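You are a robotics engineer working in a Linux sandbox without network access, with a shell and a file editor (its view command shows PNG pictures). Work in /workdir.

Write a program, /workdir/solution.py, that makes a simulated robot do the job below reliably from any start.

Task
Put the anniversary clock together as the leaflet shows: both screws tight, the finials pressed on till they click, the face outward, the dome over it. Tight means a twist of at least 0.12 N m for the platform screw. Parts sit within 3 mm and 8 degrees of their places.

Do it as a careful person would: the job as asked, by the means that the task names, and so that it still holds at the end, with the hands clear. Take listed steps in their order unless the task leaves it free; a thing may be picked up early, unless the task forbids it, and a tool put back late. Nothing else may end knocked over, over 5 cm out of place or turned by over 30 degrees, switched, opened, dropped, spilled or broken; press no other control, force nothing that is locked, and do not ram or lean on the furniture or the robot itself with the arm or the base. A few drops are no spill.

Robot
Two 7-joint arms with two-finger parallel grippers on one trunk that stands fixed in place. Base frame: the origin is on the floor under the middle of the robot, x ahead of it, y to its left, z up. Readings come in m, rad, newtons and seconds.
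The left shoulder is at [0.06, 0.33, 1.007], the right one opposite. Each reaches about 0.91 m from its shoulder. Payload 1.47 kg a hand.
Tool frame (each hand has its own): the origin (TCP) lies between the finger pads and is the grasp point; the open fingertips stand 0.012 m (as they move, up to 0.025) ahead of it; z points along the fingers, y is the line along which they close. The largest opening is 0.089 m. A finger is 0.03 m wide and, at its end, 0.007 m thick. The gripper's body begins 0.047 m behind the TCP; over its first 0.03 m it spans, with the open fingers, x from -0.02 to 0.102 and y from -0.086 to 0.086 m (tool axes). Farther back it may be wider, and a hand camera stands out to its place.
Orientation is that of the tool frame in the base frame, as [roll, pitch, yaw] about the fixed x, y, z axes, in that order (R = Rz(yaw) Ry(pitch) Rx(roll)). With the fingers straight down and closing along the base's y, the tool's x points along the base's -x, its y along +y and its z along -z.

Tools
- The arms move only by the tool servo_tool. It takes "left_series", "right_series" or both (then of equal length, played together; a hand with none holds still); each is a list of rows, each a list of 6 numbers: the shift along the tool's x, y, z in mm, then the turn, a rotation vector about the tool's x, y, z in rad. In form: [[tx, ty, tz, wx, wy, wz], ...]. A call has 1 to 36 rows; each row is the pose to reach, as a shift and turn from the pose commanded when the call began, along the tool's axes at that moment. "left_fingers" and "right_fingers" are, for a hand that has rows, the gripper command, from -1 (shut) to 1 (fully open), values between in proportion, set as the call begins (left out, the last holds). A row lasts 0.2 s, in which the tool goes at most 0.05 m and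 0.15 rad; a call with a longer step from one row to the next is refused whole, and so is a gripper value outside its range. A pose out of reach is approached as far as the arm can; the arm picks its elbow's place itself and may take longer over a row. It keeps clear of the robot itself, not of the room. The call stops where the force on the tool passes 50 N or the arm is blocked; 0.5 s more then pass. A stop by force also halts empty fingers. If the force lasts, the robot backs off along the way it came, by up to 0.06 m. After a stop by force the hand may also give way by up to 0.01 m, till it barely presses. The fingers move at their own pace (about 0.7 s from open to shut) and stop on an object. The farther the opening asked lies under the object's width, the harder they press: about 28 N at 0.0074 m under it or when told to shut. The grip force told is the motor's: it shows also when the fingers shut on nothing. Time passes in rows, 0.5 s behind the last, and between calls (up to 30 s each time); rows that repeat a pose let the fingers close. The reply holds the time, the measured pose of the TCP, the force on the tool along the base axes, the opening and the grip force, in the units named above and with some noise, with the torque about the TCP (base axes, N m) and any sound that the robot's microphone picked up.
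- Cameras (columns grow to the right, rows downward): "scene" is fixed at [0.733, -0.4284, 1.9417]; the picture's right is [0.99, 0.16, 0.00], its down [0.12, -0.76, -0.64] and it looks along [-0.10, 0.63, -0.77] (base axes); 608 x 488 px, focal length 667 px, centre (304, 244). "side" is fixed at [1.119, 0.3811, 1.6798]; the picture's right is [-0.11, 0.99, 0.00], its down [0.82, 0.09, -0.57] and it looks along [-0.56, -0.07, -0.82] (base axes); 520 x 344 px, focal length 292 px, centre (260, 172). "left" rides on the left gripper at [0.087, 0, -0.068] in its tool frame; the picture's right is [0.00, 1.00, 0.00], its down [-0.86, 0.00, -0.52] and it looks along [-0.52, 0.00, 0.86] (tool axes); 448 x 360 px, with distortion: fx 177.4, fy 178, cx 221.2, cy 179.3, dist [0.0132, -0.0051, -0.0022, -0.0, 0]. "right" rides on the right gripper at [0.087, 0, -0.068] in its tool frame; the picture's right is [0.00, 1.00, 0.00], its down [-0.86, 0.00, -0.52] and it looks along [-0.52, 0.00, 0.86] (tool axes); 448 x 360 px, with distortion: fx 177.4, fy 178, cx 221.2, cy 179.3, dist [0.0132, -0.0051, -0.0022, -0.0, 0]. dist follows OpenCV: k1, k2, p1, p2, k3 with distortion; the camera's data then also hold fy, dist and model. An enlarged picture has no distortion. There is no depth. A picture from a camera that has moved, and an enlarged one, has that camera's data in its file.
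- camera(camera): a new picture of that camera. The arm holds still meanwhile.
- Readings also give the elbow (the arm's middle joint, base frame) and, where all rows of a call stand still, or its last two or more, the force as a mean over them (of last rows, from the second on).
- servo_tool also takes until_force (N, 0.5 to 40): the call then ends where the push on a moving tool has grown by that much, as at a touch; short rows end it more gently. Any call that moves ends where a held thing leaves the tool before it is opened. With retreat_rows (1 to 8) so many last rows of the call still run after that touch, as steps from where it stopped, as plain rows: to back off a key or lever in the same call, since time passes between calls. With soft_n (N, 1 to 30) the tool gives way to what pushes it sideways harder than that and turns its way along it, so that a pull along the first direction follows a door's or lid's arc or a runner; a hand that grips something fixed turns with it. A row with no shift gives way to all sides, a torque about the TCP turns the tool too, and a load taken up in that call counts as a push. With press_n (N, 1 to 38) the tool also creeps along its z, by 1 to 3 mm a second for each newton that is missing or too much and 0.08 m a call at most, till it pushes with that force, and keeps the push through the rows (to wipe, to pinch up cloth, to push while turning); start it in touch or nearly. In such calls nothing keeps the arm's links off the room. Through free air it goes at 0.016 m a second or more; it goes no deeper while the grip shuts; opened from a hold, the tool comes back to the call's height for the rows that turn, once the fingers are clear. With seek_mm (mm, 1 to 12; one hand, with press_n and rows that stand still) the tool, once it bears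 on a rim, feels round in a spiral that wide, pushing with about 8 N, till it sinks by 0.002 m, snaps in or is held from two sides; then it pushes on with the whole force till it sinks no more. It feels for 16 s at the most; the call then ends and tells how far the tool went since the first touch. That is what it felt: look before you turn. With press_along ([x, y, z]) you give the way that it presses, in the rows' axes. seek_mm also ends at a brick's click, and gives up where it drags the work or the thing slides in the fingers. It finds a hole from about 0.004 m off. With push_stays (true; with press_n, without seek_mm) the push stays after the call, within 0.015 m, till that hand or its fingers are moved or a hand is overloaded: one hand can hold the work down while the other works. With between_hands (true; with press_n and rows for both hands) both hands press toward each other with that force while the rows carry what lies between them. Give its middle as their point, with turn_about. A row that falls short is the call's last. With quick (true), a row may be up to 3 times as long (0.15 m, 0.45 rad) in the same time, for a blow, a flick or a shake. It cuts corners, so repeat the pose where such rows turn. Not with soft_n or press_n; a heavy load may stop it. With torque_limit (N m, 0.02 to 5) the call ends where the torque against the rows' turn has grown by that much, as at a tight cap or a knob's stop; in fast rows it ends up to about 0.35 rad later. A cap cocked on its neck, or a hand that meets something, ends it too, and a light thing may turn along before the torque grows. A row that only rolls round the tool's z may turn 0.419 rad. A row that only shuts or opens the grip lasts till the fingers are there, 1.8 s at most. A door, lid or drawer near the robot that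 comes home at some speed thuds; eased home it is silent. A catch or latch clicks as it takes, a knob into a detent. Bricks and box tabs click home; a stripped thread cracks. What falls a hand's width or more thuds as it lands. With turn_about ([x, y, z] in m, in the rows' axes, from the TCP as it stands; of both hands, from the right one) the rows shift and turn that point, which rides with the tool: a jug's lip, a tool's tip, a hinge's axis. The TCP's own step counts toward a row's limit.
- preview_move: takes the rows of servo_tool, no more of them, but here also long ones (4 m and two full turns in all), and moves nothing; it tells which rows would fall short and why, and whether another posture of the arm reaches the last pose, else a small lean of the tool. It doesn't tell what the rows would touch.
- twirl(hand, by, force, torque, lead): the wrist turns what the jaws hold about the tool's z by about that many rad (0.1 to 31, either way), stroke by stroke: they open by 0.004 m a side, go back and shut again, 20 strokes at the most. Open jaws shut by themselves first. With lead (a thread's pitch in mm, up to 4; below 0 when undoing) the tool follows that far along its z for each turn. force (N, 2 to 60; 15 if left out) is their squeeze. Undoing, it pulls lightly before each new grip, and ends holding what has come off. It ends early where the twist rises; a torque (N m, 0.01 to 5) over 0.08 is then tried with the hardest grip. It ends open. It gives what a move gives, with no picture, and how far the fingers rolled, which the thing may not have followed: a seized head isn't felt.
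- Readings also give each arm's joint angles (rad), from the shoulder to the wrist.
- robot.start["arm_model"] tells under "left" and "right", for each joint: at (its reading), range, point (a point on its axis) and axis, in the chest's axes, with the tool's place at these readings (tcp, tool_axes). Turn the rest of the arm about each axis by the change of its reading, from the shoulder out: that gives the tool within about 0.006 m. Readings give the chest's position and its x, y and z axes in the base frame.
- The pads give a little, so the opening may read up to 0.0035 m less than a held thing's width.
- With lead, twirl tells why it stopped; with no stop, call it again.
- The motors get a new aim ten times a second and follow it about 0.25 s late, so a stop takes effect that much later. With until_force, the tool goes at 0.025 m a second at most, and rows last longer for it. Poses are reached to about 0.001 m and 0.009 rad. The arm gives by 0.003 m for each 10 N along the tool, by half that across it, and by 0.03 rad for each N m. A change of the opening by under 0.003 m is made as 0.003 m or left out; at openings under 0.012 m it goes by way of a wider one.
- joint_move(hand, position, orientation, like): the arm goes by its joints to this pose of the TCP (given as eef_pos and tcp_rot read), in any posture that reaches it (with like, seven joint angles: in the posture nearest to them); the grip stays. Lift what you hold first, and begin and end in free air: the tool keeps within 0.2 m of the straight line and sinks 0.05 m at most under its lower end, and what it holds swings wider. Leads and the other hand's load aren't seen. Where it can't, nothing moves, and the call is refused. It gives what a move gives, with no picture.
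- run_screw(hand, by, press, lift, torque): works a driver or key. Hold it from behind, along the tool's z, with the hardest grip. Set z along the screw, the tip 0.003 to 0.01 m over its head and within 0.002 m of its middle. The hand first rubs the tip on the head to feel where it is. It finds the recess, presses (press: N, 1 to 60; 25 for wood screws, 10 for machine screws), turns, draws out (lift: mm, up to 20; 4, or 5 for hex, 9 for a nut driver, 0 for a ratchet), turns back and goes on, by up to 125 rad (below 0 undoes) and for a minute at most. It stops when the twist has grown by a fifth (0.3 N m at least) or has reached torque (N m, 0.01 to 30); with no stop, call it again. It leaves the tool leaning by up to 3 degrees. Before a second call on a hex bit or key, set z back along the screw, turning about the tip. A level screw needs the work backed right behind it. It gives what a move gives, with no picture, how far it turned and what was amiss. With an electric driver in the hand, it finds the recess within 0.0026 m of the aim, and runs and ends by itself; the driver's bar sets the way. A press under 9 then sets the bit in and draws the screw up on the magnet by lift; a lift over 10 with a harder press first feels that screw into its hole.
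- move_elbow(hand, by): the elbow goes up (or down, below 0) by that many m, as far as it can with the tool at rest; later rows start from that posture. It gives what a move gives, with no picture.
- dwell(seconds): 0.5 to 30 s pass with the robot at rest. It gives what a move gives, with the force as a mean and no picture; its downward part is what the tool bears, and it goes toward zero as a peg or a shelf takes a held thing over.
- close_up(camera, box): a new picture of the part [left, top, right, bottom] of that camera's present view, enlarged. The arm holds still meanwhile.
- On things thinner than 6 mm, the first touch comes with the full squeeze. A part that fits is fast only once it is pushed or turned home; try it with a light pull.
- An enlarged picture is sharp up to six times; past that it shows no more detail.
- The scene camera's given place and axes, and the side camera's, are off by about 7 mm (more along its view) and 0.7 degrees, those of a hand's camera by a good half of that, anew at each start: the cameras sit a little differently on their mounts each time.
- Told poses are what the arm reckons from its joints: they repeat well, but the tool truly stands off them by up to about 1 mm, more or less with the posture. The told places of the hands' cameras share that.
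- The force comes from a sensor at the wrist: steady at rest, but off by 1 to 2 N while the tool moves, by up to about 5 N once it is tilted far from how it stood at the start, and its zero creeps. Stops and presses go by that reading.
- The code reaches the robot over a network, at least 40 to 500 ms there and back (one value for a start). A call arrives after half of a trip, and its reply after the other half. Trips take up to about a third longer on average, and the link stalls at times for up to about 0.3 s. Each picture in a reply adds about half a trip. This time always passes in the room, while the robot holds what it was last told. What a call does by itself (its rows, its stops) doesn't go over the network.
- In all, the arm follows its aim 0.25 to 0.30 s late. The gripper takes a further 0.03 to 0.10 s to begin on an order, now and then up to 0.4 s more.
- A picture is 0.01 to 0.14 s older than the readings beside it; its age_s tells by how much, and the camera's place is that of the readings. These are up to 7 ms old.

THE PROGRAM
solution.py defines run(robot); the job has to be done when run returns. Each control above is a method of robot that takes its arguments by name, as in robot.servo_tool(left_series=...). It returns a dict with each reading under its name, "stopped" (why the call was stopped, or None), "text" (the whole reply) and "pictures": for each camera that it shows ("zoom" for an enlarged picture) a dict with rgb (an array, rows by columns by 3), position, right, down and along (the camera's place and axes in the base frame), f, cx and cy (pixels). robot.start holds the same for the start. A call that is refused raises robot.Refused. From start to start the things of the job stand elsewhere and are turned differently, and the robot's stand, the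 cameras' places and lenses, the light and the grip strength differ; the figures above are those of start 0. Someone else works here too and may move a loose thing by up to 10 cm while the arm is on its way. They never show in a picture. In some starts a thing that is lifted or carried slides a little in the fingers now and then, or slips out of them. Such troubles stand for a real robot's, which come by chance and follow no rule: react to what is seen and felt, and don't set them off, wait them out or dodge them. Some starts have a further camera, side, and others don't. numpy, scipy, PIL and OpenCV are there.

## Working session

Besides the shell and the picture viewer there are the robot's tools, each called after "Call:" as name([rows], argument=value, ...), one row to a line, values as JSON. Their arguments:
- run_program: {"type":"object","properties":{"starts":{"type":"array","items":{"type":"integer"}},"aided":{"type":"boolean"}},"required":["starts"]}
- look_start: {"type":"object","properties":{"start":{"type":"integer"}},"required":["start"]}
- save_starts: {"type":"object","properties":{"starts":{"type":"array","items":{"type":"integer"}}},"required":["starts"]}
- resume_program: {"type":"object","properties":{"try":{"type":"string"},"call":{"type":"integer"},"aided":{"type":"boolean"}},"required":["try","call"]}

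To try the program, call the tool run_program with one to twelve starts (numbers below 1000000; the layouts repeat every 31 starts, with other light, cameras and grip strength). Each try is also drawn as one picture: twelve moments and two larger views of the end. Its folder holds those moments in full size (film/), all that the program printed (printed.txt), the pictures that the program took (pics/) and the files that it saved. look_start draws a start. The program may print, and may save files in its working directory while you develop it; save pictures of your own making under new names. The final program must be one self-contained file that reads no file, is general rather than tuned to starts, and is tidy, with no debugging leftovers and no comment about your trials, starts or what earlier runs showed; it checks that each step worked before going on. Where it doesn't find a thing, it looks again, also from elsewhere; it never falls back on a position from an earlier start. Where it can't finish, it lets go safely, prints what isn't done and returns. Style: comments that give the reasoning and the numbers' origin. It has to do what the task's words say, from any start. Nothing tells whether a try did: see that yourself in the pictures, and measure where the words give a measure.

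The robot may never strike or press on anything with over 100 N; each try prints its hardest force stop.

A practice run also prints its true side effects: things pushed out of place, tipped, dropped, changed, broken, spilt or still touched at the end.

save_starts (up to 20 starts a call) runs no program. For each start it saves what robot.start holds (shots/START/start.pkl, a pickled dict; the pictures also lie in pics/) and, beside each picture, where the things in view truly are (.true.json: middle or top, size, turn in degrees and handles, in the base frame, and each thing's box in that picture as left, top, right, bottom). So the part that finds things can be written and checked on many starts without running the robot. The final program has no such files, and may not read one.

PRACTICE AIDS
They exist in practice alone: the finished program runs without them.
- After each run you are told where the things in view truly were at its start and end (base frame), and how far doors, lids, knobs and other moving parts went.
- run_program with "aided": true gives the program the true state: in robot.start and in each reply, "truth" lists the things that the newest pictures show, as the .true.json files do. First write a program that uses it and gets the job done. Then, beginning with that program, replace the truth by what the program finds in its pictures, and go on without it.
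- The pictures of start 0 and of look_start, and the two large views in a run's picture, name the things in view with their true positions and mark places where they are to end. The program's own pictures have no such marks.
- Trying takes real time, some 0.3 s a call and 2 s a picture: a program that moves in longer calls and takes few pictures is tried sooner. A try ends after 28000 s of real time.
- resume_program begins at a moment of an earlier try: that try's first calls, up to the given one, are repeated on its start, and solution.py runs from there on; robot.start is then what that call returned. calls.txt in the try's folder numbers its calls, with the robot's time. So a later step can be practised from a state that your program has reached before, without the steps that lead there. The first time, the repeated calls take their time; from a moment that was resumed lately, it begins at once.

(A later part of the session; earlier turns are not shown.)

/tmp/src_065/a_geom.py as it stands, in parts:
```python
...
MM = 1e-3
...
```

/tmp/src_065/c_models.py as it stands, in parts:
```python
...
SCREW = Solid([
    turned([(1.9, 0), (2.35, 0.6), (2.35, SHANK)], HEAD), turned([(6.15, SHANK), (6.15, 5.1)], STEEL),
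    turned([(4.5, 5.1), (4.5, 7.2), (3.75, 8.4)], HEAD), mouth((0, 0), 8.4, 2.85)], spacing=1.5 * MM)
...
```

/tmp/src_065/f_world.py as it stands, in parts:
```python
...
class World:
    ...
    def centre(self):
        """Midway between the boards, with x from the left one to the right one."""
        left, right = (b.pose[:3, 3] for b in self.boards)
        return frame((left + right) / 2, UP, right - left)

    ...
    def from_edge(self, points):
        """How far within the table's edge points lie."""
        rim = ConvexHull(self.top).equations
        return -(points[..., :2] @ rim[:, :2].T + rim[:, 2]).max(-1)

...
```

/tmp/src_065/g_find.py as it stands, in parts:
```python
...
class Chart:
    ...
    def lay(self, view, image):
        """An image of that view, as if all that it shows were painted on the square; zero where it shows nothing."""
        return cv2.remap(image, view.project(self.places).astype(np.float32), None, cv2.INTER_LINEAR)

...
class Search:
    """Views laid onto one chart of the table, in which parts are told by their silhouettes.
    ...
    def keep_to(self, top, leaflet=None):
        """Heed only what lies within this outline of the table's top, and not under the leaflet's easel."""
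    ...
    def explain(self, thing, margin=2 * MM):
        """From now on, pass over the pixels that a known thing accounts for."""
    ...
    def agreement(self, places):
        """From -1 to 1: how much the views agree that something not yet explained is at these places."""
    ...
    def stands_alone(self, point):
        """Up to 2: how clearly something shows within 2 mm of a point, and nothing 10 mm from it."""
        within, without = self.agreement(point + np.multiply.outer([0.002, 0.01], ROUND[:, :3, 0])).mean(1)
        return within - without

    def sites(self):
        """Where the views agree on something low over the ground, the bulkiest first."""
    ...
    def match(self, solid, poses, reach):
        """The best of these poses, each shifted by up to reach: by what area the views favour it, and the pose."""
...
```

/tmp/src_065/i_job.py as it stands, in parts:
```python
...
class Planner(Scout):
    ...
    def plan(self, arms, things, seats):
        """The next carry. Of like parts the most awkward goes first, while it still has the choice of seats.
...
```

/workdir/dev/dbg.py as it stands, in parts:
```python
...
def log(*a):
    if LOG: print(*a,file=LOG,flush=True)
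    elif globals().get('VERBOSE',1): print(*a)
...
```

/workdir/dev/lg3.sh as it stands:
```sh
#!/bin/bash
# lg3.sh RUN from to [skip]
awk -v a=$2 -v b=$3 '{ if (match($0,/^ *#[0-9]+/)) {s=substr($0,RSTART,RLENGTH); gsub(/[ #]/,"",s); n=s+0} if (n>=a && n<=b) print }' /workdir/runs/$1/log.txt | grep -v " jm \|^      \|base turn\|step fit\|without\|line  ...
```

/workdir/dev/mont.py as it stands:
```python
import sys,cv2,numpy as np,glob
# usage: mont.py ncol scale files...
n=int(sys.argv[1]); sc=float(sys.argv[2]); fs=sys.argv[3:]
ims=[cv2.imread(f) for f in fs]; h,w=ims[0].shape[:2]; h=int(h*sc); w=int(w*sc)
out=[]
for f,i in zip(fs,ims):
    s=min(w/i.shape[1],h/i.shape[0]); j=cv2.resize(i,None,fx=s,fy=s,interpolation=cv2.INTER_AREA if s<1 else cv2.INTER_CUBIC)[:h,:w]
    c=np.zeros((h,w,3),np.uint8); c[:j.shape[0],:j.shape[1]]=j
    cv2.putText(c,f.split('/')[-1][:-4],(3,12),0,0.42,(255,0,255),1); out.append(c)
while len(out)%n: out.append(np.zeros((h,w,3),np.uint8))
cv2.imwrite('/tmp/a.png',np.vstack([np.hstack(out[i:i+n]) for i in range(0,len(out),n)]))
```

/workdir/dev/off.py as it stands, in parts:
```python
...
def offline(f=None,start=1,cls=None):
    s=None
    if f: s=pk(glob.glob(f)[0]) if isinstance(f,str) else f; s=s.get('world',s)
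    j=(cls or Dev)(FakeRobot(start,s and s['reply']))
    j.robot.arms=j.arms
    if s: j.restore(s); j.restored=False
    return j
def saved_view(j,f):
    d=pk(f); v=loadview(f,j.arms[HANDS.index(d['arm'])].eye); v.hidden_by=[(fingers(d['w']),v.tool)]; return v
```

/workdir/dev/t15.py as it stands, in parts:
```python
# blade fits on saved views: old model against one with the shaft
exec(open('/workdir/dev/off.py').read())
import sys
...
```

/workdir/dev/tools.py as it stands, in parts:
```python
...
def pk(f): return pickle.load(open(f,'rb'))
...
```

```bash
cd /workdir; grep -A12 " survey " runs/065_start66/log.txt | grep "survey\|screw \[" | sed 's/  */ /g' | tr '\n' ' ' | sed 's/#/\n#/g' | cut -c1-150; echo; grep -A12 " survey " runs/065_start69/log.txt | grep "survey\|screw \[" | sed 's/  */ /g' | tr '\n' ' ' | sed 's/#/\n#/g'| cut -c1-150; echo; awk '/^#59[4-9] |^#60[0-9] |^#61[0-8] |#61[0-8] servo/' runs/065_start56/log.txt | sed 's/  */ /g' | cut -c1-150; W=140 dev/lg3.sh 065_start28 0 9000 "host\|mark\|stroke\|twirled\|blade\|survey\|on seat" | awk '/plan face/{p=1} p' | head -50
```

```text
#108 t=57 survey table 0.7413  
#288 t=289 survey table 0.7410  
#686 t=776 survey table 0.7410   screw [ 670. -248. 753.] t46  
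#754 t=834 survey table 0.7410   screw [ 671. -245. 752.] t45 
#882 t=954 survey table 0.7410   screw [ 655. -314. 745.] t45   screw [678. 215. 834.] t13 
#1010 t=1090 survey table 0.7410   screw [543. 70. 745.] t0   screw [678. 215. 834.] t13 
#1198 t=1414 survey table 0.7410   screw [678. 217. 837.] t0 
#1306 t=1520 survey table 0.7410   screw [677. 217. 835.] t46 
#1419 t=1617 survey table 0.7410   screw [677. 218. 837.] t40 
#1527 t=1724 survey table 0.7410   screw [676. 217. 834.] t47 
#1648 t=1833 survey table 0.7410  
#1722 t=1882 survey table 0.7410  
#1833 t=1985 survey table 0.7410   screw [661. 134. 834.] t8 
#1940 t=2084 survey table 0.7410   screw [661. 133. 834.] t0 
#2049 t=2178 survey table 0.7410   screw [661. 133. 834.] t0 


#88 t=64 survey table 0.7404  
#623 t=965 survey table 0.7405  
#692 t=1021 survey table 0.7405  
#793 t=1140 survey table 0.7405   screw [660. 74. 834.] t3 
#903 t=1258 survey table 0.7405   screw [660. 74. 834.] t0 
#1011 t=1363 survey table 0.7405   screw [660. 74. 833.] t0 
#1113 t=1478 survey table 0.7405   screw [661. 73. 833.] t8 
#1221 t=1580 survey table 0.7405   screw [660. 74. 833.] t0 
#1318 t=1688 survey table 0.7405   screw [567. 24. 745.] t0 

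#594 t=806 grip screw 0.0123 0.0124 [ 0.57 0.22 -0.06 0.59 0.03 4. ]
#600 t=813 in hand screw [620.3 32. 851.5] tilt 0.1 0.9906 [-0.02 0.06 -0.18 0.1 -0.6 0. ]
#602 t=813 host base [647.6 68.5 787.7] tilt 0.1 0.9052 [ 0.99 0.1 -0.01 0.1 0.01 0.01]
#604 t=813 mark bit [621.4 35.6 835.4] tilt 0.1 0.8163 [ 0.14 -0.22 -0. ] 0.7903
#605 t=815 line up [-0.23 -0.43 0.16]
#606 t=817 line up [-0.13 -0.63 0.36]
#607 t=818 line up [ 0.13 -0.67 -0.34]
#608 t=820 line up [-0.02 -0.59 -0.34]
#609 t=821 line up [ 0.18 -0.59 0.46]
#610 t=823 stood True [-0.42 -0.1 3.26] [ 0.1 -0.3 -2.7]
 #611 servo_tool heard thud stopped None
 #612 servo_tool heard thud stopped None
#612 t=825 step run down screw 1
#616 t=832 platform at True 0.0698 0.016 [-0.2 0.4 1.1]
#618 t=835 head 0.0 [-0.45 -0.08 4.03] [0.2 0.3 0.1]
#1205 plan face left 0.9278 left 1.1839 direct [ -19.87 0. 59.25 -2081.73 2081.73 -274.06]
#1213 examine face [764.9 315.8 777.1] tilt 0.0 0.7857
#1213 plan face left 0.9278 left 1.3101 direct [ 9. 0. 60.68 -2221.44 -2221.44 0. ]
#1217 last look face [765. 316. 776.8] tilt 0.0 0.8282 0.989
#1220 grip face 0.0496 0.05 [-0.24 -0.2 0.23 3.54 -0.11 3.63]
#1226 in hand face [673.2 66.3 901.7] tilt 0.3 0.6957 [-0.07 0.06 -0.4 -2.24 4.12 -0.54]
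#1234 lowered False [ 0.22 0.21 -4.8 ] [ 0.3 -0.6 -0.2]
TROUBLE the face does not sit in the fingers as it was taken 'bring', 'insert', 'in_hand']
#1242 set down False [-0.41 -0.06 -3.13]
#1347 plan face left 0.9476 left 13.8668 staged [ 11.35 -0. 46.55 -1759.99 -1759.99 729.01]
#1356 examine face [779.1 319.8 760.6] tilt 93.1 0.4818
#1356 plan face left 0.9476 left 11.522 staged [ 0.94 -28.65 14.12 -618.84 1816.74 1925.06]
#1360 last look face [779.2 319.8 760.7] tilt 93.1 0.481 0.4797
#1363 grip face 0.057 0.05 [-0.16 -0.33 -0.3 -1.01 0.6 -0.53]
#1368 set down True [ 0.83 -0.11 -0.47]
#1472 plan face left 0.9476 left 11.2083 staged [ 28.7 -0. 22.09 -1209.52 -1195.09 1223.26]
#1481 examine face [687.6 372.1 749.5] tilt 91.9 0.8596
#1481 plan face left 0.9476 left 11.2056 staged [ 28.69 -0.01 21.56 1180.2 -1187.74 -1220.23]
#1485 last look face [688. 371.9 750.3] tilt 90.7 0.7722 0.7951
#1488 grip face 0.05 0.0 [-0.26 1.6 -3.46 -3.46 -0.87 2.17]
TROUBLE the fingers closed to 0.0 mm on the face 'bring', 'take', 'pick', 'grasp']
#1590 plan face left 0.9476 left 4.6527 direct [ -17.63 -0. 39.52 -1583.51 1583.51 -914.24]
#1599 examine face [698.7 373.5 749.5] tilt 91.9 0.861
#1599 plan face left 0.9476 left 11.4717 staged [ -0.01 -28.68 20.37 -6.55 -2182.01 -2254.56]
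#1603 last look face [698.7 373.5 749.6] tilt 91.8 0.7737 0.6816
#1606 grip face 0.057 0.0572 [-0.08 -0.22 0.25 -2.37 -0.44 -1.45]
#1611 set down True [-0.25 0.18 -2.43]
#1708 plan face left 0.9476 left 11.1985 staged [ 28.7 0.01 21.98 -1187.14 -1214.11 1196.43]
#1717 examine face [635.4 363.7 749.5] tilt 92.7 0.6072
#1717 plan face left 0.9476 left 11.195 staged [ 28.67 -0. 21.08 1173.81 -1173.83 -1231.47]
#1721 last look face [635.4 363.7 749.7] tilt 92.6 0.7128 0.7921
#1724 grip face 0.05 0.0 [ 1.51 0.94 -3.95 -0.73 6.21 0.75]
TROUBLE the fingers closed to 0.0 mm on the face 'bring', 'take', 'pick', 'grasp']
#1833 plan face left 0.9476 left 11.6112 staged [ 0. -28.69 20.42 -4.9 2187.75 2250.39]
#1842 examine face [636.2 360.7 749.7] tilt 92.8 0.6291
#1842 plan face left 0.9476 left 11.6151 staged [ -0. -28.67 19.71 -2.15 -2165.73 -2273.99]
#1846 last look face [636.4 360.9 750.1] tilt 92.3 0.578 0.665
#1849 grip face 0.057 0.0 [ 0.13 -2.34 -4.88 10.15 -3.37 -1.73]
TROUBLE the fingers closed to 0.0 mm on the face 'bring', 'take', 'pick', 'grasp']
#1953 plan face left 0.9476 left 11.8025 staged [ 34.71 -8.18 20.12 -1319.87 -985.16 1042.05]
#1962 examine face [622.4 358.5 749.8] tilt 93.0 0.6169
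#1962 plan face left 0.9476 left 11.8268 staged [ 34.69 -8.15 19.47 1040.29 -1355.84 -1428.02]
#1965 last look face [622.4 358.6 749.9] tilt 92.8 0.6762 0.7874
#1968 grip face 0.057 0.0 [ 1.72 0.27 -4.97 3.19 4.94 -2.15]
TROUBLE the fingers closed to 0.0 mm on the face 'bring', 'take', 'pick', 'grasp']
#2064 plan face left 0.9476 left 11.9821 staged [ 24.85 12.6 19.02 -887.86 -1584.68 1569.02]
#2073 examine face [626.4 369.1 749.9] tilt 92.9 0.6353
#2073 plan face left 0.9476 left 11.9851 staged [ 24.82 -12.58 17.29 886.9 -1536.04 -1616.53]
#2077 last look face [626.5 369.3 750. ] tilt 92.8 0.6464 0.6683
#2080 grip face 0.067 0.0659 [ 0.15 0.25 -0.24 0.88 -1.68 -3.25]
```

```bash
cd /workdir; cat src/g_find.py | sed -n 60,293p
```

```text
        out = (np.abs(apply(turn(z=-yaw), small.places))[..., :2].max(-1) - 0.1325).astype(np.float32)
        inside, rim = out < 0, (out > 0) & (out < 0.03)
        scores.append(cv2.filter2D(blue, -1, np.float32(inside / inside.sum() - rim / rim.sum())))
    score, found = np.max(scores, axis=0), []
    for _ in range(2):
        row, column = np.unravel_index(score.argmax(), score.shape)
        if score[row, column] < 0.35:
            return None
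        found.append((chart.place([column, row]), yaws[np.array(scores)[:, row, column].argmax()], score[row, column]))
        score[lengths(chart.places - found[-1][0]) < 0.27] = 0
    left, right = sorted(found, key=lambda board: -azimuth(board[0]))
    return [max((shift(*place) @ turn(z=yaw) @ quarter for quarter in spins(4)), key=lambda T: T[:3, 0] @ (right[0] - left[0]))
            for place, yaw, _ in (left, right)]


def match_kernel(image, chart, half, shape, yaws):
    """The best score and pose of a level pattern; shape gives its weights from x and y in its own frame."""
    places, best = Chart([0, 0, 0], half, chart.step).places, (-np.inf, None)
    for yaw in yaws:
        x, y, _ = np.moveaxis(apply(turn(z=-yaw), places), -1, 0)
        within, without = shape(x, y)
        scores = cv2.filter2D(image, -1, np.float32(within / within.sum() - without / without.sum()),
                              borderType=cv2.BORDER_CONSTANT)
        if scores.max() > best[0]:
            best = scores.max(), shift(*chart.place(np.unravel_index(scores.argmax(), scores.shape)[::-1])) @ turn(z=yaw)
    return best


def rough_poses(kind, steps=1):
    """The ways in which a part may be met with, so many times 15 degrees apart."""
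    rests = list(kind.rests) + {
        "face": [np.eye(4)],    # in its holder
        "platform": [raised(kind.rests[0], 0.0095), kind.resting(10), kind.resting(20, 90)]}.get(kind.name, [])
    return [yaw @ rest for rest in rests for yaw in ROUND[:1 if kind.round and abs(rest[2, 2]) > 0.999 else None:steps]]


class Search:
    """Views laid onto one chart of the table, in which parts are told by their silhouettes.

    What stands out from the ground is its redness, (r - g) / (r + g). Counted from the green table's,
    it is -0.02 on the boards, 0.035 on steel and paper and over 0.07 on brass and wood.
    """

    def __init__(self, world, views, centre, half, step):
        self.world, self.chart = world, Chart([*centre[:2], world.table + 4 * MM], half, step)
        self.views, self.red, self.open = views, [], []
        for view in views:
            # The hand fills the picture from 9 degrees under the camera's axis down.
            shown = view.rgb.any(2) & (np.arange(view.size[1])[:, None] < view.centre[1] + 0.16 * view.f)
            steep = lengths(self.chart.places - view.pose[:3, 3]) < 1.7 * (view.pose[2, 3] - self.chart.z)
            red = self.chart.lay(view, view.tones[..., 2]) - view.eye.table_red
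            # The table's own tint drifts by up to 0.02 with the angle of view.
            cells = cv2.resize(red, None, fx=step / 0.009, fy=step / 0.009, interpolation=cv2.INTER_AREA)
            self.red.append(red - cv2.resize(np.clip(ndimage.percentile_filter(cells, 30, 9), -0.003, 0.02), red.shape))
            self.open.append(np.float32((self.chart.lay(view, np.float32(shown)) > 0.99) & steep))

    def keep_to(self, top, leaflet=None):
        """Heed only what lies within this outline of the table's top, and not under the leaflet's easel."""
        mask = np.zeros_like(self.open[0])
        paint(mask, (top - self.chart.corner) / self.chart.step, 1)
        if leaflet:
            mask = np.float32(~grown(mask == 0, 0.008 / self.chart.step))    # the outline may take in a strip of floor
            easel = apply(leaflet.pose, [(s * x, y, 0) for s in SIDES for x, y in ((0.21, 0), (0.28, 0.03), (0.4, 0.4))])
            paint(mask, (easel[:, :2] - self.chart.corner) / self.chart.step, 0)
        self.open = [weights * mask for weights in self.open]

    def explain(self, thing, margin=2 * MM):
        """From now on, pass over the pixels that a known thing accounts for."""
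        for view, red, weights in zip(self.views, self.red, self.open):
            for glass in thing.solid.clear:    # it tints what lies behind it, and its glints pass for steel
                behind = np.zeros_like(red)
                paint(behind, self.chart.cast(view, apply(thing.pose, glass.points)), 1)
                red += 0.011 * behind
                weights *= 1 - 0.6 * behind
            left = np.ones_like(weights)
            for piece in thing.solid.pieces:
                paint(left, self.chart.cast(view, apply(thing.pose, piece.points)), {BLUE: 1, WOOD: 2}.get(piece.stuff, 0),
                      0 if piece.stuff == BLUE else margin / self.chart.step)
            # A part may have dropped onto a holder. Brass is 0.4 yellower than the ground, and wood only 0.17.
            if (left == 2).any():
                yellow = view.tones[..., 0]
                left[left == 2] = self.chart.lay(view, yellow)[left == 2] > np.median(yellow[::8, ::8]) + 0.3
            weights *= left

    def clues(self, k, steel, window=np.s_[:]):
        """+1 where view k shows that stuff, -1 where it shows bare ground, 0 where it can't tell."""
        scale = ([0.008, 0.028, 0.06, 0.09], [-1, 1, 1, -0.5]) if steel else ([0.008, 0.03, 0.07], [-1, 0.7, 1])
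        return np.float32(np.interp(self.red[k][window], *scale) * self.open[k][window])

    def mean_red(self):
        return np.float32(sum(np.clip(red, -0.03, 0.06) * weights for red, weights in zip(self.red, self.open))
                          / np.maximum(sum(self.open), 1))

    # ------------------------------------------------------------ the large things

    def table_top(self):
        """Round the largest patch that is neither reddish, as floor and walls are, nor dark in any view."""
        other = sum(self.open) == 0
        for view, red, weights in zip(self.views, self.red, self.open):
            light = self.chart.lay(view, view.smooth[..., 1])
            other |= (weights > 0) & ((red > 0.015) | (light < 0.55 * np.median(light[weights > 0])))
        bare = np.uint8(~grown(cv2.medianBlur(np.uint8(other), 3), 0.01 / self.chart.step))
        # The boards stand on it, and their wooden edges must not cut it in two.
        boards = np.vstack([apply(board.pose, board.solid.points) for board in self.world.boards])
        paint(bare, (boards[:, :2] - self.chart.corner) / self.chart.step, 1, 0.022 / self.chart.step)
        labels, _ = ndimage.label(bare)
        largest = grown(labels == np.bincount(labels[labels > 0]).argmax(), 0.008 / self.chart.step)
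        return self.chart.place(cv2.convexHull(cv2.findNonZero(np.uint8(largest)))[:, 0])[:, :2]

    def leaflet(self):
        """By its lower edge: paper behind it, and bare table before it and beyond its ends; unless its last place fits better."""
        def shape(x, y):
            sheet = (np.abs(x) < 0.21) & (y > 0) & (y < 0.025)
            return sheet, (np.abs(x) < 0.25) & (np.abs(y) < 0.025) & ~sheet

        facing = azimuth(self.world.centre[:3, 0])
        score, pose = match_kernel(self.mean_red(), self.chart, 0.26, shape, facing + np.radians(np.arange(-30, 31, 1.5)))
        guesses = [known.pose for known in self.world.scenery] + [raised(pose, -4 * MM)] * bool(score > 0.02)
        fits = [fit(LEAFLET, T, self.views, belief([0.02, 0.01, 0.002, 0.03, 0.002, 0.05]), (), 0.015, spacing=10) for T in guesses]
        pose, share = max(fits, key=lambda fitted: fitted[1], default=(None, 0))
        return share > 0.4 and Thing(LEAFLET, pose)

    def dome(self):
        """By the brass ring at its foot; the glass hardly shows."""
        def shape(x, y):
            off = np.abs(np.hypot(x, y) - 0.063)
            return off < 0.002, (off > 0.005) & (off < 0.009)

        score, pose = match_kernel(self.mean_red(), self.chart, 0.075, shape, [0])
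        pose[2, 3] = self.world.ground(apply(pose, DOME.points)).max()
        pose, share = fit(DOME, pose, self.views_of(pose[:3, 3], 0.06), reach=0.01, rounds=6)
        return score > 0.008 and share > 0.3 and part("dome", pose)

    # ------------------------------------------------------------ the parts

    def agreement(self, places):
        """From -1 to 1: how much the views agree that something not yet explained is at these places."""
        total, count = 0, 0
        for view, red, weights in zip(self.views, self.red, self.open):
            at = np.float32(self.chart.cast(view, places.reshape(-1, 3)).reshape(*places.shape[:-1], 2))
            red, weights = (cv2.remap(image, at, None, cv2.INTER_LINEAR) for image in (red, weights))
            total, count = total + np.clip((red - 0.018) / 0.01, -1, 1) * weights, count + weights
        return np.float32(total / np.maximum(count, 1.4))

    def stands_alone(self, point):
        """Up to 2: how clearly something shows within 2 mm of a point, and nothing 10 mm from it."""
        within, without = self.agreement(point + np.multiply.outer([0.002, 0.01], ROUND[:, :3, 0])).mean(1)
        return within - without

    def sites(self):
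        """Where the views agree on something low over the ground, the bulkiest first."""
        step, sites = self.chart.step, []
        for height in (4 * MM, 22 * MM):
            places = self.chart.places.copy()
            places[..., 2] = self.world.ground(places) + height
            filled = np.float32(cv2.GaussianBlur(self.agreement(places), (0, 0), 1.5 * MM / step) > 0.35)
            bulk = cv2.GaussianBlur(filled, (0, 0), 6 * MM / step) * filled
            peaks, found = (bulk == ndimage.maximum_filter(bulk, int(0.014 / step))) & (bulk > 0.04), []
            for place in places[peaks][np.argsort(-bulk[peaks])]:
                found += [place] * all(norm(place - other) > 0.008 for other in found)
            sites += found
        return sites

    def views_of(self, point, radius):
        """The nearest three views in which something round a point is still open to question."""
        window = self.chart.about(point, radius)
        views = [view for view, weights in zip(self.views, self.open) if weights[window].mean() > 0.15]
        return sorted(views, key=lambda view: norm(view.pose[:3, 3] - point))[:3]

    def match(self, solid, poses, reach):
        """The best of these poses, each shifted by up to reach: by what area the views favour it, and the pose."""
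        chart, r, best = self.chart, int(reach / self.chart.step), (0.0, None)
        middle = apply(poses[0], solid.middle)
        shown = [self.views.index(view) for view in self.views_of(middle, solid.radius)]
        window = chart.about(middle, 2.5 * solid.radius + reach + 0.01)
        corner = np.array([window[1].start, window[0].start])
        clues = {k: self.clues(k, solid is SCREW, window) for k in shown}
        pieces = [piece for piece in solid.pieces if piece.stuff != HOLE]
        points, cuts = np.vstack([piece.points for piece in pieces]), np.cumsum([len(piece.points) for piece in pieces])
        for T in poses:
            gain = np.zeros((2 * r + 1,) * 2)
            for k in shown:
                pixels = chart.cast(self.views[k], apply(T, points)) - corner
                low, high = np.floor(pixels.min(0)).astype(int), np.ceil(pixels.max(0)).astype(int) + 1
                if (low >= r).all() and (high + r <= clues[k].shape[::-1]).all():
                    mask = np.zeros((high - low)[::-1], np.float32)
                    for ring in np.split(pixels - low, cuts[:-1]):
                        paint(mask, ring, 1)
                    gain += cv2.matchTemplate(clues[k][low[1] - r:high[1] + r, low[0] - r:high[0] + r], mask, cv2.TM_CCORR)
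            gain *= chart.step ** 2 / max(len(shown), 1)
            if gain.max() > best[0]:
                row, column = np.unravel_index(gain.argmax(), gain.shape)
                best = gain.max(), shift((column - r) * chart.step, (row - r) * chart.step) @ T
        return best

    def identify(self, site, kinds):
        """The part that accounts best for what shows at a site, if its edges bear it out."""
        foot, rivals = shift(*site[:2], self.world.ground(site)), []
        for kind in kinds:
            solid = kind.solid
            _, T = self.match(solid, [foot @ pose for pose in rough_poses(kind)], 0.6 * solid.radius + 4 * MM)
            if T is not None:
                about = shift(*apply(T, solid.middle))
                floors = self.world.floors(about[:3, 3]) | self.world.floors(site)
                rivals.append((*self.match(solid, [raised(about @ turn(z=a) @ inv(about) @ T, floor - foot[2, 3])
                                                   for a in (0, -0.09, 0.09) for floor in floors], 7 * MM), kind))
        best = 0.0, None
        for gain, T, kind in sorted(rivals, key=lambda rival: -rival[0]):
            if gain > max(best[0], 15 * MM ** 2):
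                middle, small = apply(T, kind.solid.middle), kind.solid.radius < 0.02
                prior = belief([0.004, 0.004, 0.0006] + [0.03 if small else 0.3] * 2 + [0.3], inv(T) @ shift(*middle))
                T, share = fit(kind.solid, T, self.views_of(middle, kind.solid.radius), prior,
                               self.world.near(middle, kind.solid.radius + 0.06), 5 * MM, spacing=3)
                if share > 0.35 and gain * share ** 2 > best[0] and self.world.in_base(apply(T, [kind.solid.middle])) < 0:
                    best = gain * share ** 2, part(kind.name, T, share)
        # From afar, steel has hardly an edge on the grey table; but it shows as a lone spot.
        thing, screw, spot = best[1], KINDS["screw"], 0.3 * self.stands_alone(site)
        if not thing and screw in kinds and spot > 0.42:
            thing = part("screw", foot @ screw.rests[0], spot)
        if thing and thing.kind is screw:
            thing.share = max(thing.share, spot)
        return thing

    def parts(self, kinds):
        """Find one part after another; the caller explains each before it asks for the next."""
        for site in self.sites():
            for _ in range(3):
                near = site + Chart([0, 0, 0], 2 * MM, MM).places
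                thing = self.agreement(near).mean() > 0.3 and self.identify(site, kinds)
                if not thing:
                    break
                yield thing
```

```bash
cd /workdir; export OMP_NUM_THREADS=1 OPENBLAS_NUM_THREADS=1; W=150 dev/lg3.sh 065_start28 1220 1245; W=150 dev/lg3.sh 065_start29 486 491 | cut -c1-250; grep "^#488" runs/065_start29/log.txt | tail -c 80; ls runs/065_start66/n060[0-9]* runs/065_start28/n12[23]*.jpg; cd runs/065_start28;  python ../../dev/mont.py 4 0.8 n1226*.jpg n122[7-9]*.jpg n123*.jpg ../065_start29/n0479*.jpg ../065_start29/n0483*.jpg ../065_start29/n0491*.jpg ../065_start29/n0504_confirm*.jpg ../065_start29/n0311*.jpg
```

```text
#1220 grip face 0.0496 0.05 [-0.24 -0.2 0.23 3.54 -0.11 3.63]
#1226 in hand face [673.2 66.3 901.7] tilt 0.3 0.6957 [-0.07 0.06 -0.4 -2.24 4.12 -0.54]
#1228 host movement [674.8 74.2 857. ] tilt 0.1 0.7414 [ 1.38 -0.95 -0.04 0.08 0.46 2.76]
#1234 lowered False [ 0.22 0.21 -4.8 ] [ 0.3 -0.6 -0.2]
TROUBLE the face does not sit in the fingers as it was taken 'bring', 'insert', 'in_hand']
#1242 set down False [-0.41 -0.06 -3.13]
#486 lowered True [ 0.47 0.09 13.99] [-0.4 -0.2 0.2]
#487 lowered True [-0.63 0.99 13.79] [-0.1 0.1 -0.1]
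 #488 servo_tool heard None stopped stopped in row 2 (right hand): it sank and bears again, or is held from two sides; the commanded pose is now the m
#488 sought stopped in row 2 (right hand): it sank and bears again, or is held from two sides; the commanded pose is now the measured one [-0.53 0.49 
#491 confirm weight [634.4 89.5 783.1] tilt 0.1 0.3043 [-0.37 -0.54 -0.57 2.63 0.56 0. ]
the commanded pose is now the measured one [-0.53  0.49  7.49] [-0.5 -0.3  0.3]
runs/065_start28/n1226_inhand_face0.jpg
runs/065_start28/n1228_host_movement0.jpgls: cannot access 'runs/065_start66/n060[0-9]*': No such file or directory
[ WARN:0@0.017] global loadsave.cpp:275 findDecoder imread_('n123*.jpg'): can't open/read file: check file path/integrity
Traceback (most recent call last):
  File "/workdir/runs/065_start28/../../dev/mont.py", line 7, in <module>
    s=min(w/i.shape[1],h/i.shape[0]); j=cv2.resize(i,None,fx=s,fy=s,interpolation=cv2.INTER_AREA if s<1 else cv2.INTER_CUBIC)[:h,:w]
            ^^^^^^^
AttributeError: 'NoneType' object has no attribute 'shape'
```

View /tmp/a.png

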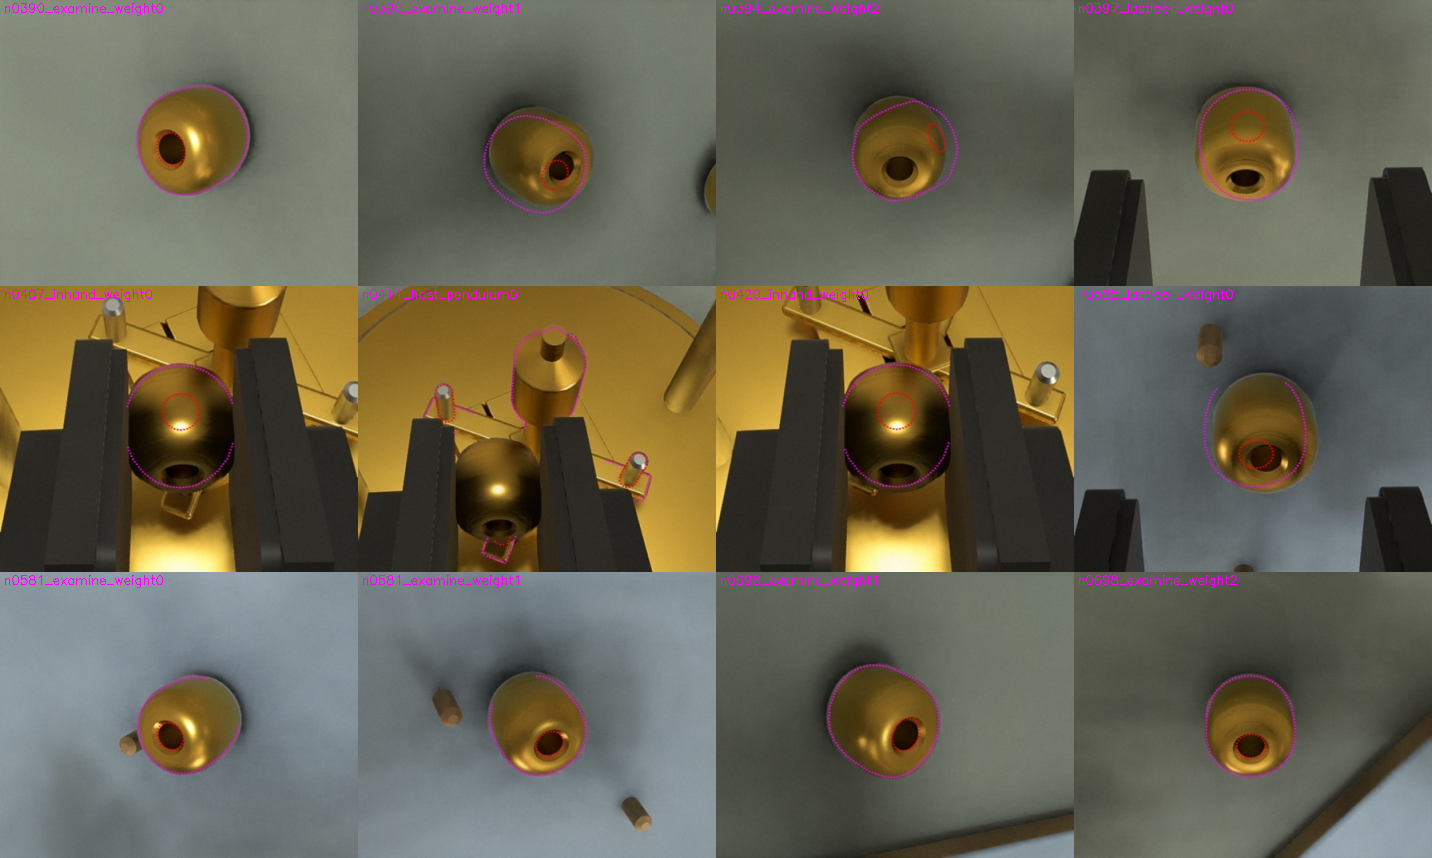

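```bash
cd /workdir/runs/065_start28; sed -n '1232,1238p' calls.txt; ls pics | awk -F_ '$1>=1226 && $1<=1240' | grep png; python ../../dev/mont.py 4 0.8 n1226*.jpg n1228*.jpg $(ls pics/*.png | awk -F'[/_]' '$2>=1229 && $2<=1240' | tail -1) ../065_start29/n0479*.jpg ../065_start29/n0483*.jpg ../065_start29/n0491*.jpg ../065_start29/n0504_confirm*[12].jpg ../065_start29/n0307*.jpg ../065_start29/n0311*.jpg ../065_start29/n0321*.jpg; ls pics | tail -3
```

```text
1232 1924.5 s servo_tool
1233 1928.7 s servo_tool
1234 1930.7 s servo_tool
1235 1931.0 s close_up
1236 1931.4 s close_up
1237 1933.7 s servo_tool
1238 1936.8 s joint_move
1239_zoom.png
1240_zoom.png
998_zoom.png
999_zoom.json
999_zoom.png[ WARN:0@0.044] global loadsave.cpp:275 findDecoder imread_('../065_start29/n0504_confirm*[12].jpg'): can't open/read file: check file path/integrity
Traceback (most recent call last):
  File "/workdir/runs/065_start28/../../dev/mont.py", line 7, in <module>
    s=min(w/i.shape[1],h/i.shape[0]); j=cv2.resize(i,None,fx=s,fy=s,interpolation=cv2.INTER_AREA if s<1 else cv2.INTER_CUBIC)[:h,:w]
            ^^^^^^^
AttributeError: 'NoneType' object has no attribute 'shape'
```

View /tmp/a.png

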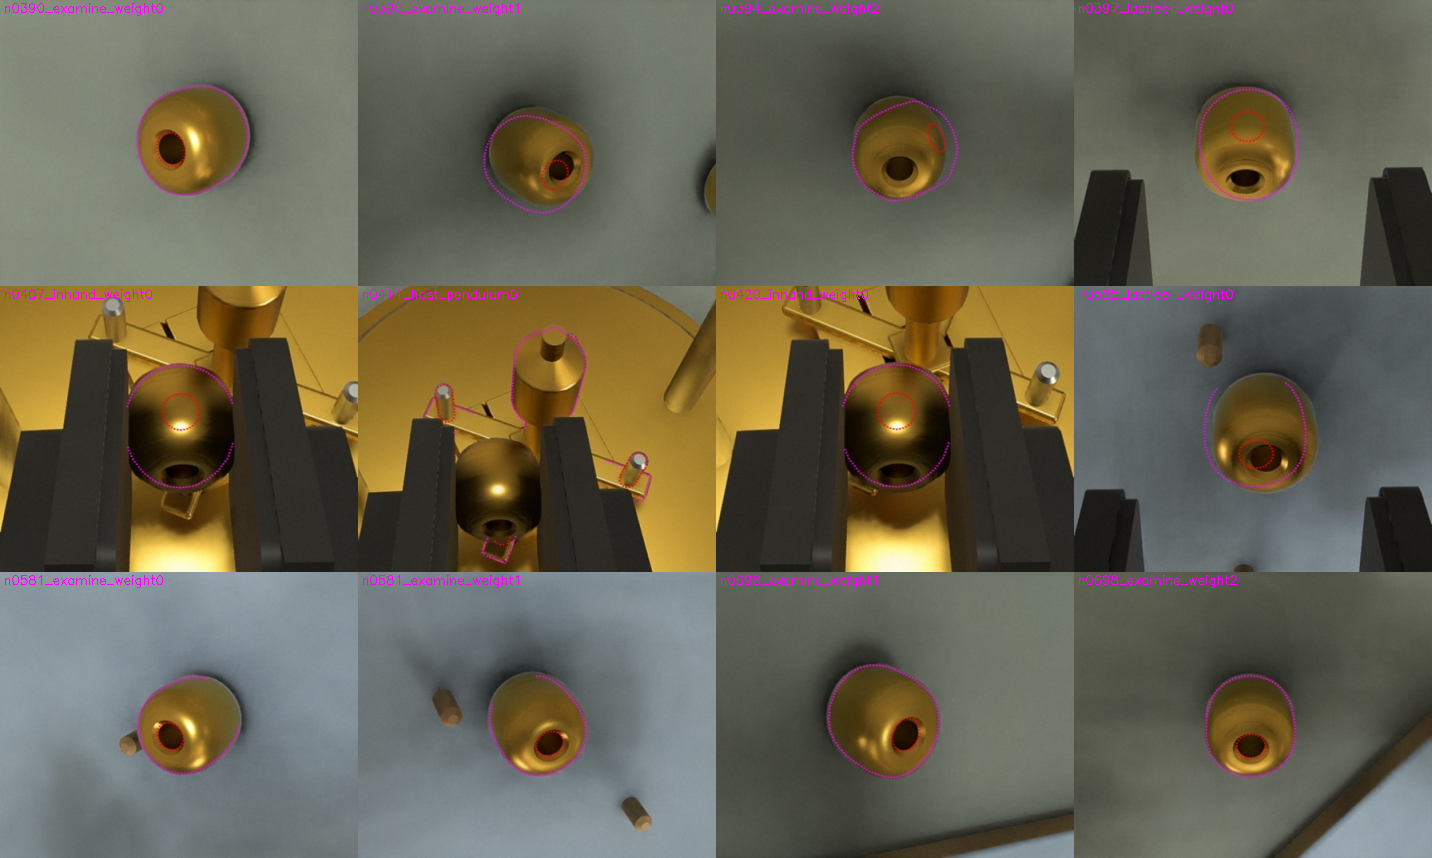

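```bash
cd /workdir; sed -i 's/fs=sys.argv\[3:\]/import os; fs=[f for f in sys.argv[3:] if os.path.exists(f)]/' dev/mont.py; cd runs/065_start28; ls pics/123[0-9]* pics/122[5-9]* | grep png; python ../../dev/mont.py 4 0.8 n1226*.jpg n1228*.jpg pics/1236_zoom.png ../065_start29/n0479*.jpg ../065_start29/n0483*.jpg ../065_start29/n0491*.jpg ../065_start29/n0504_over*[12].jpg ../065_start29/n0307*.jpg ../065_start29/n0311*.jpg ../065_start29/n0321*.jpg && echo made
```

```text
pics/1239_zoom.png
madels: cannot access 'pics/122[5-9]*': No such file or directory
```

View /tmp/a.png

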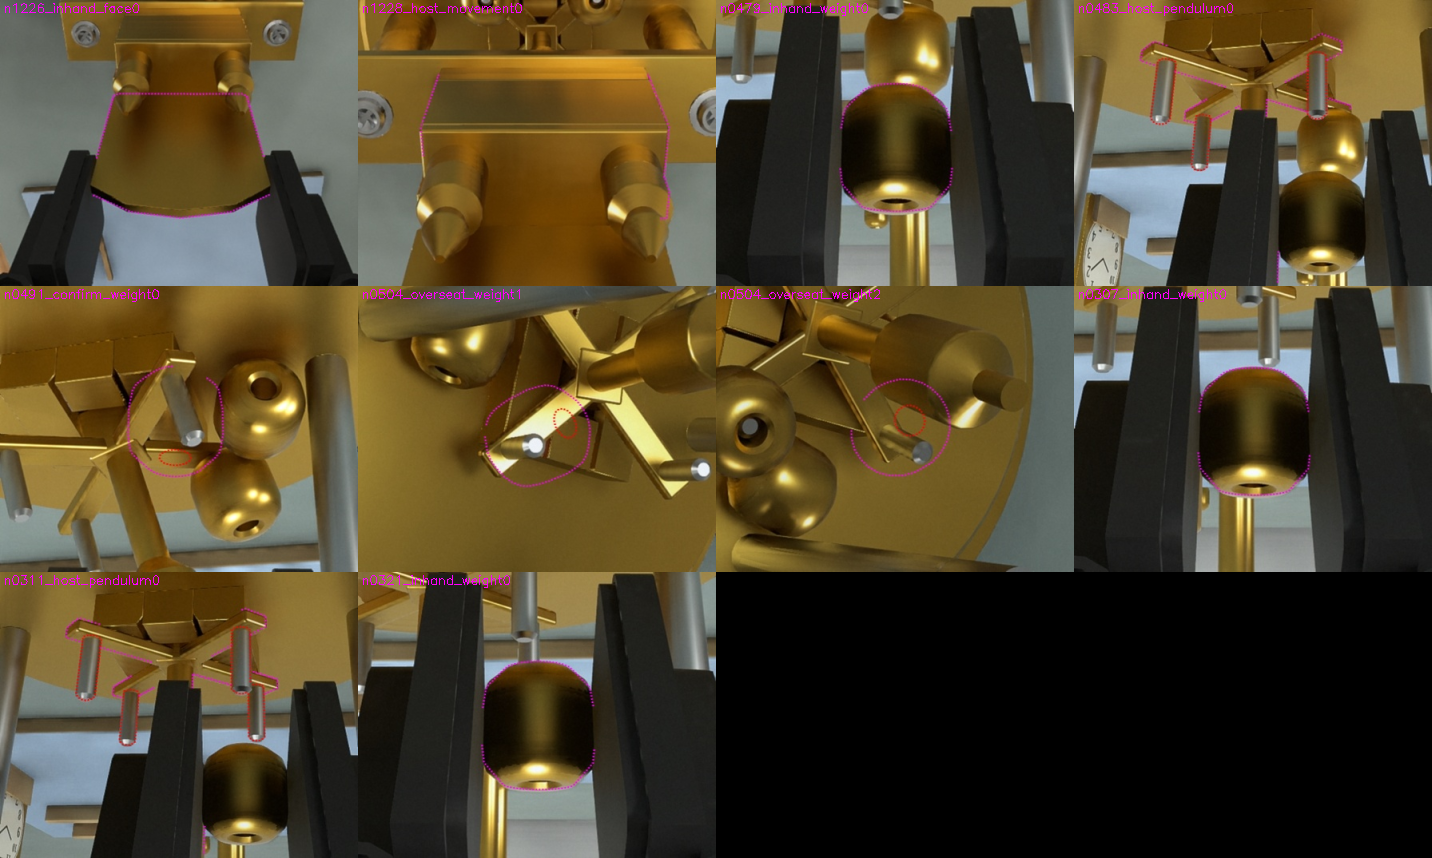

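```bash
cd /workdir; cat > /tmp/st1.py <<'E'
import re,glob,collections,numpy as np
from scipy.spatial.transform import Rotation as R
nums=lambda s:[float(x) for x in re.findall(r'-?\d+\.?\d*',s)]
rows=[]
for f in sorted(glob.glob('/workdir/runs/0[56][0-9]_start*/log.txt')):
    run=f.split('/')[-2]
    if int(run[:3])<59: continue
    cur=None; plan=None
    for l in open(f):
        m=re.match(r'#(\d+) t=\d+ plan (\w+) \w+ \S+ (\w+) (\S+) direct \[(.*)\]',l)
        if m: v=nums(m[5]); plan=(m[2],m[3],R.from_rotvec(np.array(v[3:])/1000).as_matrix()[0,2]); cur=None
        m=re.match(r'#(\d+) t=\d+ in hand (\w+) .*tilt \S+ (\S+)',l)
        if m and plan and plan[0]==m[2] and not cur: cur=dict(run=run,n=m[1],name=m[2],arm=plan[1],flat=-plan[2],share=float(m[3]),ev=[]); rows.append(cur)
        m=re.match(r'#(\d+) t=\d+ (lowered|sought|stood) (.*?) ?\[(.*?)\]',l)
        if m and cur: cur['ev'].append((m[2][0]+('' if m[3]!='False' else 'F'),nums(m[4])))
        if l.startswith('TROUBLE') and cur: cur['ev'].append(('T:'+l[8:45].strip(),None)); cur=None; plan=None
        if ' step ' in l: cur=None; plan=None
for name,lim in(('weight',9.3),('face',14),('pillar',65),('movement',4),('finial',4.1),('pendulum',3)):
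    S=collections.defaultdict(lambda:[0,0]); bad=[]
    for r in rows:
        if r['name']==name and r['ev'] and r['ev'][0][1]:
            e=r['ev']; miss=any(x[0][0] in 'sT' or x[0]=='lF' for x in e) or len(e)>2
            k=round(r['flat'],1); S[k][0]+=1; S[k][1]+=miss
            if miss: bad.append(r)
    print(name,sorted((float(k),*v) for k,v in S.items()))
    if name in('weight','face'):
        for r in bad: print('  ',r['run'],r['n'],r['arm'],'%.2f %.2f'%(r['flat'],r['share']),' '.join(a+(str([round(x,1) for x in v]) if v and a=='s' else '%.0f'%v[2] if v else '') for a,v in r['ev'])[:150])
print('weight shares',np.percentile([r['share'] for r in rows if r['name']=='weight'],[0,1,2,5,10,50]))
print('stood',np.percentile([e[1][2] for r in rows if r['name']=='screw' for e in r['ev'] if e[1]],[0,2,5,10,25,50,75,95,100]))
E
python /tmp/st1.py; grep -n "^FACE\|^MOVEMENT" -A5 src/c_models.py
```

```text
weight [(-1.0, 4, 0), (-0.9, 6, 1), (-0.1, 19, 2), (0.0, 135, 3), (0.1, 8, 0), (0.5, 14, 4)]
   059_start9 269 right 0.50 0.62 l16 l13 s[-1.4, -1.5, 3.2]
   060_start18 188 left 0.00 0.75 l13 l12 s[-1.1, -1.1, -0.2]
   060_start36 328 left 0.00 0.76 l15 l15 s[0.6, -1.6, -0.0]
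   061_start37 175 left 0.00 0.82 l13 l12 s[0.1, 0.0, -0.2]
   062_start40 264 right 0.50 0.68 l15 l14 s[-0.6, -1.8, 8.8] T:the weight has not stayed in its plac
   062_start40 507 left -0.14 0.83 l16 l16 s[-0.0, -0.6, 14.5] l16 l16 s[0.5, -0.4, 12.2] T:the weight does not sit in the finger
   062_start40 670 left -0.14 0.39 l0 T:the weight has not stayed in its plac
   065_start29 307 right 0.50 0.84 l14 l12 s[-5.6, -3.8, -0.8] T:the base is not where it was ['work',
   065_start29 479 right 0.50 0.88 l14 l14 s[-0.5, 0.5, 7.5] T:the weight has not stayed in its plac
   065_start51 407 left -0.87 0.40 l17 l16 s[-3.8, -3.8, 14.5] l16 l16 s[-6.3, -4.9, 14.0] l15 l15 s[1.2, 0.4, 14.4] l16 l14 s[-0.6, 8.0, 4.4] T:the pendulum is not where it was ['wo
face [(-0.9, 1, 1), (-0.3, 5, 0), (0.0, 28, 3)]
   059_start8 1100 left 0.00 0.66 l17 l17 s[-0.5, 0.2, -16.0]
   061_start31 1083 left 0.00 0.81 l6 l2 T:the face has not stayed in its place
   061_start31 1229 left -0.87 1.00 l19 l19 s[-0.7, 3.5, 3.2] l18 l18 s[0.0, 0.0, -12.6]
   065_start28 1226 left 0.00 0.70 lF-5 T:the face does not sit in the fingers
pillar [(-1.0, 1, 0), (-0.5, 9, 0), (0.0, 71, 4), (0.5, 1, 1)]
movement [(-1.0, 1, 1), (-0.7, 2, 0), (-0.5, 8, 1), (-0.3, 9, 5), (0.0, 14, 1)]
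finial [(-1.0, 67, 32), (0.0, 2, 1), (0.5, 5, 4)]
pendulum [(-0.7, 1, 0), (-0.5, 1, 0), (-0.3, 12, 0), (0.0, 35, 0)]
weight shares [0.28     0.322132 0.398236 0.554795 0.58655  0.7222  ]
stood [2.61   2.8088 3.129  3.22   3.495  3.78   4.135  5.156  6.24  ]
42:MOVEMENT = Solid([
43-    block(24, 11, (0, CASE_TOP)), block(28.4, (-18, -11), (0, 3)),
44-    *[block((s * 21, s * 28.4), (-18, -15), (0, 21.3)) for s in SIDES],
45-    *[block((s * 25.6, s * 28.4), (-15, -11), (0, 21.3)) for s in SIDES],
46-    *[pin((s * 17, 2), CASE_TOP, 42.5) for s in SIDES]])
47-
--
52:FACE = Solid([
53-    Piece([(s * x, y, z) for s in SIDES for y in (-1.5, 1.5)
54-           for x, z in [(23.3, 0), (24.8, 1.5), (24.8, 48.9), (13, 55.4), (0.1, 57.4)]], BRASS),
55-    Piece([(22 * np.cos(a), y, 27 + 22 * np.sin(a)) for a in np.arange(32) * np.pi / 16 for y in (-1.6, -1.4)], DIAL)])
56-
57-KNOB = Solid([turned([(9.5, 193.6), (11, 192), (11, 180), (7, 175.3)]), turned([(7, 175.3), (14.5, 171.5), (14.5, 170)])])
```

```bash
cd /workdir; export OMP_NUM_THREADS=1 OPENBLAS_NUM_THREADS=1; grep -h "on seat screw" runs/06[0-5]*/log.txt | sed 's/  */ /g' | awk '{ if ($11+0>0.55) print }' | cut -c1-120 | head -30; cat > /tmp/s1.py <<'E'
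__name__='x'; exec(open('/workdir/dev/off.py').read()); VERBOSE=0
Q=pk('/workdir/runs/065_start66/q.pkl')
for q in Q:
    if 601<=q[0]<=605: print(q[0],q[1],np.round(q[5][0],3))
def cut(run,n,p,h=.04):
    fs=sorted(glob.glob('/workdir/runs/%s/n%04d_pan*.pkl'%(run,n))); j=offline(fs[0],1); vs=[saved_view(j,f) for f in fs]
    s=Search(j.world,vs,p,h,.5*MM); row=[]
    for v,o,red in zip(vs,s.open,s.red):
        im=np.dstack([s.chart.lay(v,np.float32(v.rgb[...,c])) for c in (2,1,0)])*(.5+.5*o[...,None]); row.append(np.vstack([im,np.dstack([np.clip(128+red*3000,0,255)]*3)]))
    s=Search(j.world,vs,j.world.centre[:3,3],.6,1.5*MM); s.keep_to(j.world.top,*j.world.scenery)
    for t in j.world.things:
        if t.solid is not SCREW or t.host: s.explain(t)
    P=np.array([*p[:2],.744]); print(run,n,'edge %.3f'%j.world.from_edge(P),'agree %.2f alone %.2f'%(s.agreement(P[None,None])[0,0],s.stands_alone(P)),[(q[:2]*1000).round() for q in s.sites()][:12])
    return np.hstack(row[:6])
Q=[q for q in Q if q[0]==603][0]
cv2.imwrite('/tmp/a.png',np.uint8(np.vstack([cut('065_start69',793,[.567,.024,0]),cut('065_start69',1318,[.567,.024,0]),cut('065_start66',882,Q[5][0],.04)])))
E
python /tmp/s1.py
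```

```text
#823 t=893 on seat screw [376. 428.6 839.8] tilt 0.9 0.7632 [-0.17 0.25 3.97 12.31 7.34 -0. ]
#679 t=966 on seat screw [619.2 35.2 839.3] tilt 0.9 0.9132 [-0.34 0.98 3.57 8.63 13.61 -0. ]
#792 t=954 on seat screw [620.4 35.3 831.4] tilt 8.6 0.9444 [ -0.7 1.18 -3.91 147.38 -25.27 -3.25]
#1428 t=1437 on seat screw [620.1 34.8 832.5] tilt 11.4 0.6491 [ -0.22 1.33 -2.74 197.87 -27.02 -3.42]
#777 t=872 on seat screw [660.9 133.3 835.3] tilt 20.5 0.618 [ 1.34 0.66 -1.08 85.52 -346.38 10.77]
#786 t=880 on seat screw [677.9 215.1 834.2] tilt 12.9 0.7358 [ 0.38 0.5 -2.45 65.05 -213.38 8.19]
#1746 t=1918 on seat screw [661.2 133.7 834.4] tilt 9.2 0.7544 [ 0.14 0.33 -2.25 43.01 -154.26 5.61]
#720 t=1067 on seat screw [660.3 74.3 833.5] tilt 8.2 0.7018 [ 0.26 0. -2.53 21.19 -141.78 2.76]
601 left [0.63 0.46 0.79]
602 left [0.63 0.46 0.79]
603 left [0.63 0.46 0.78]
604 left [0.63 0.46 0.78]
605 left [0.63 0.46 0.81]
065_start69 793 edge 0.072 agree 0.44 alone 1.18 []
065_start69 1318 edge 0.072 agree 0.90 alone 1.56 [array([567.,  24.]), array([ 879., -280.])]
065_start66 882 edge 0.143 agree -1.00 alone -0.14 [array([492., 110.]), array([491., -58.]), array([491., -49.]), array([492., -40.]), array([492., -31.]), array([491., -95.]), array([ 657., -313.]), array([491.,  32.]), array([491.,  44.]), array([491.,  53.]), array([ 491., -197.]), array([501., 110.])]
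```

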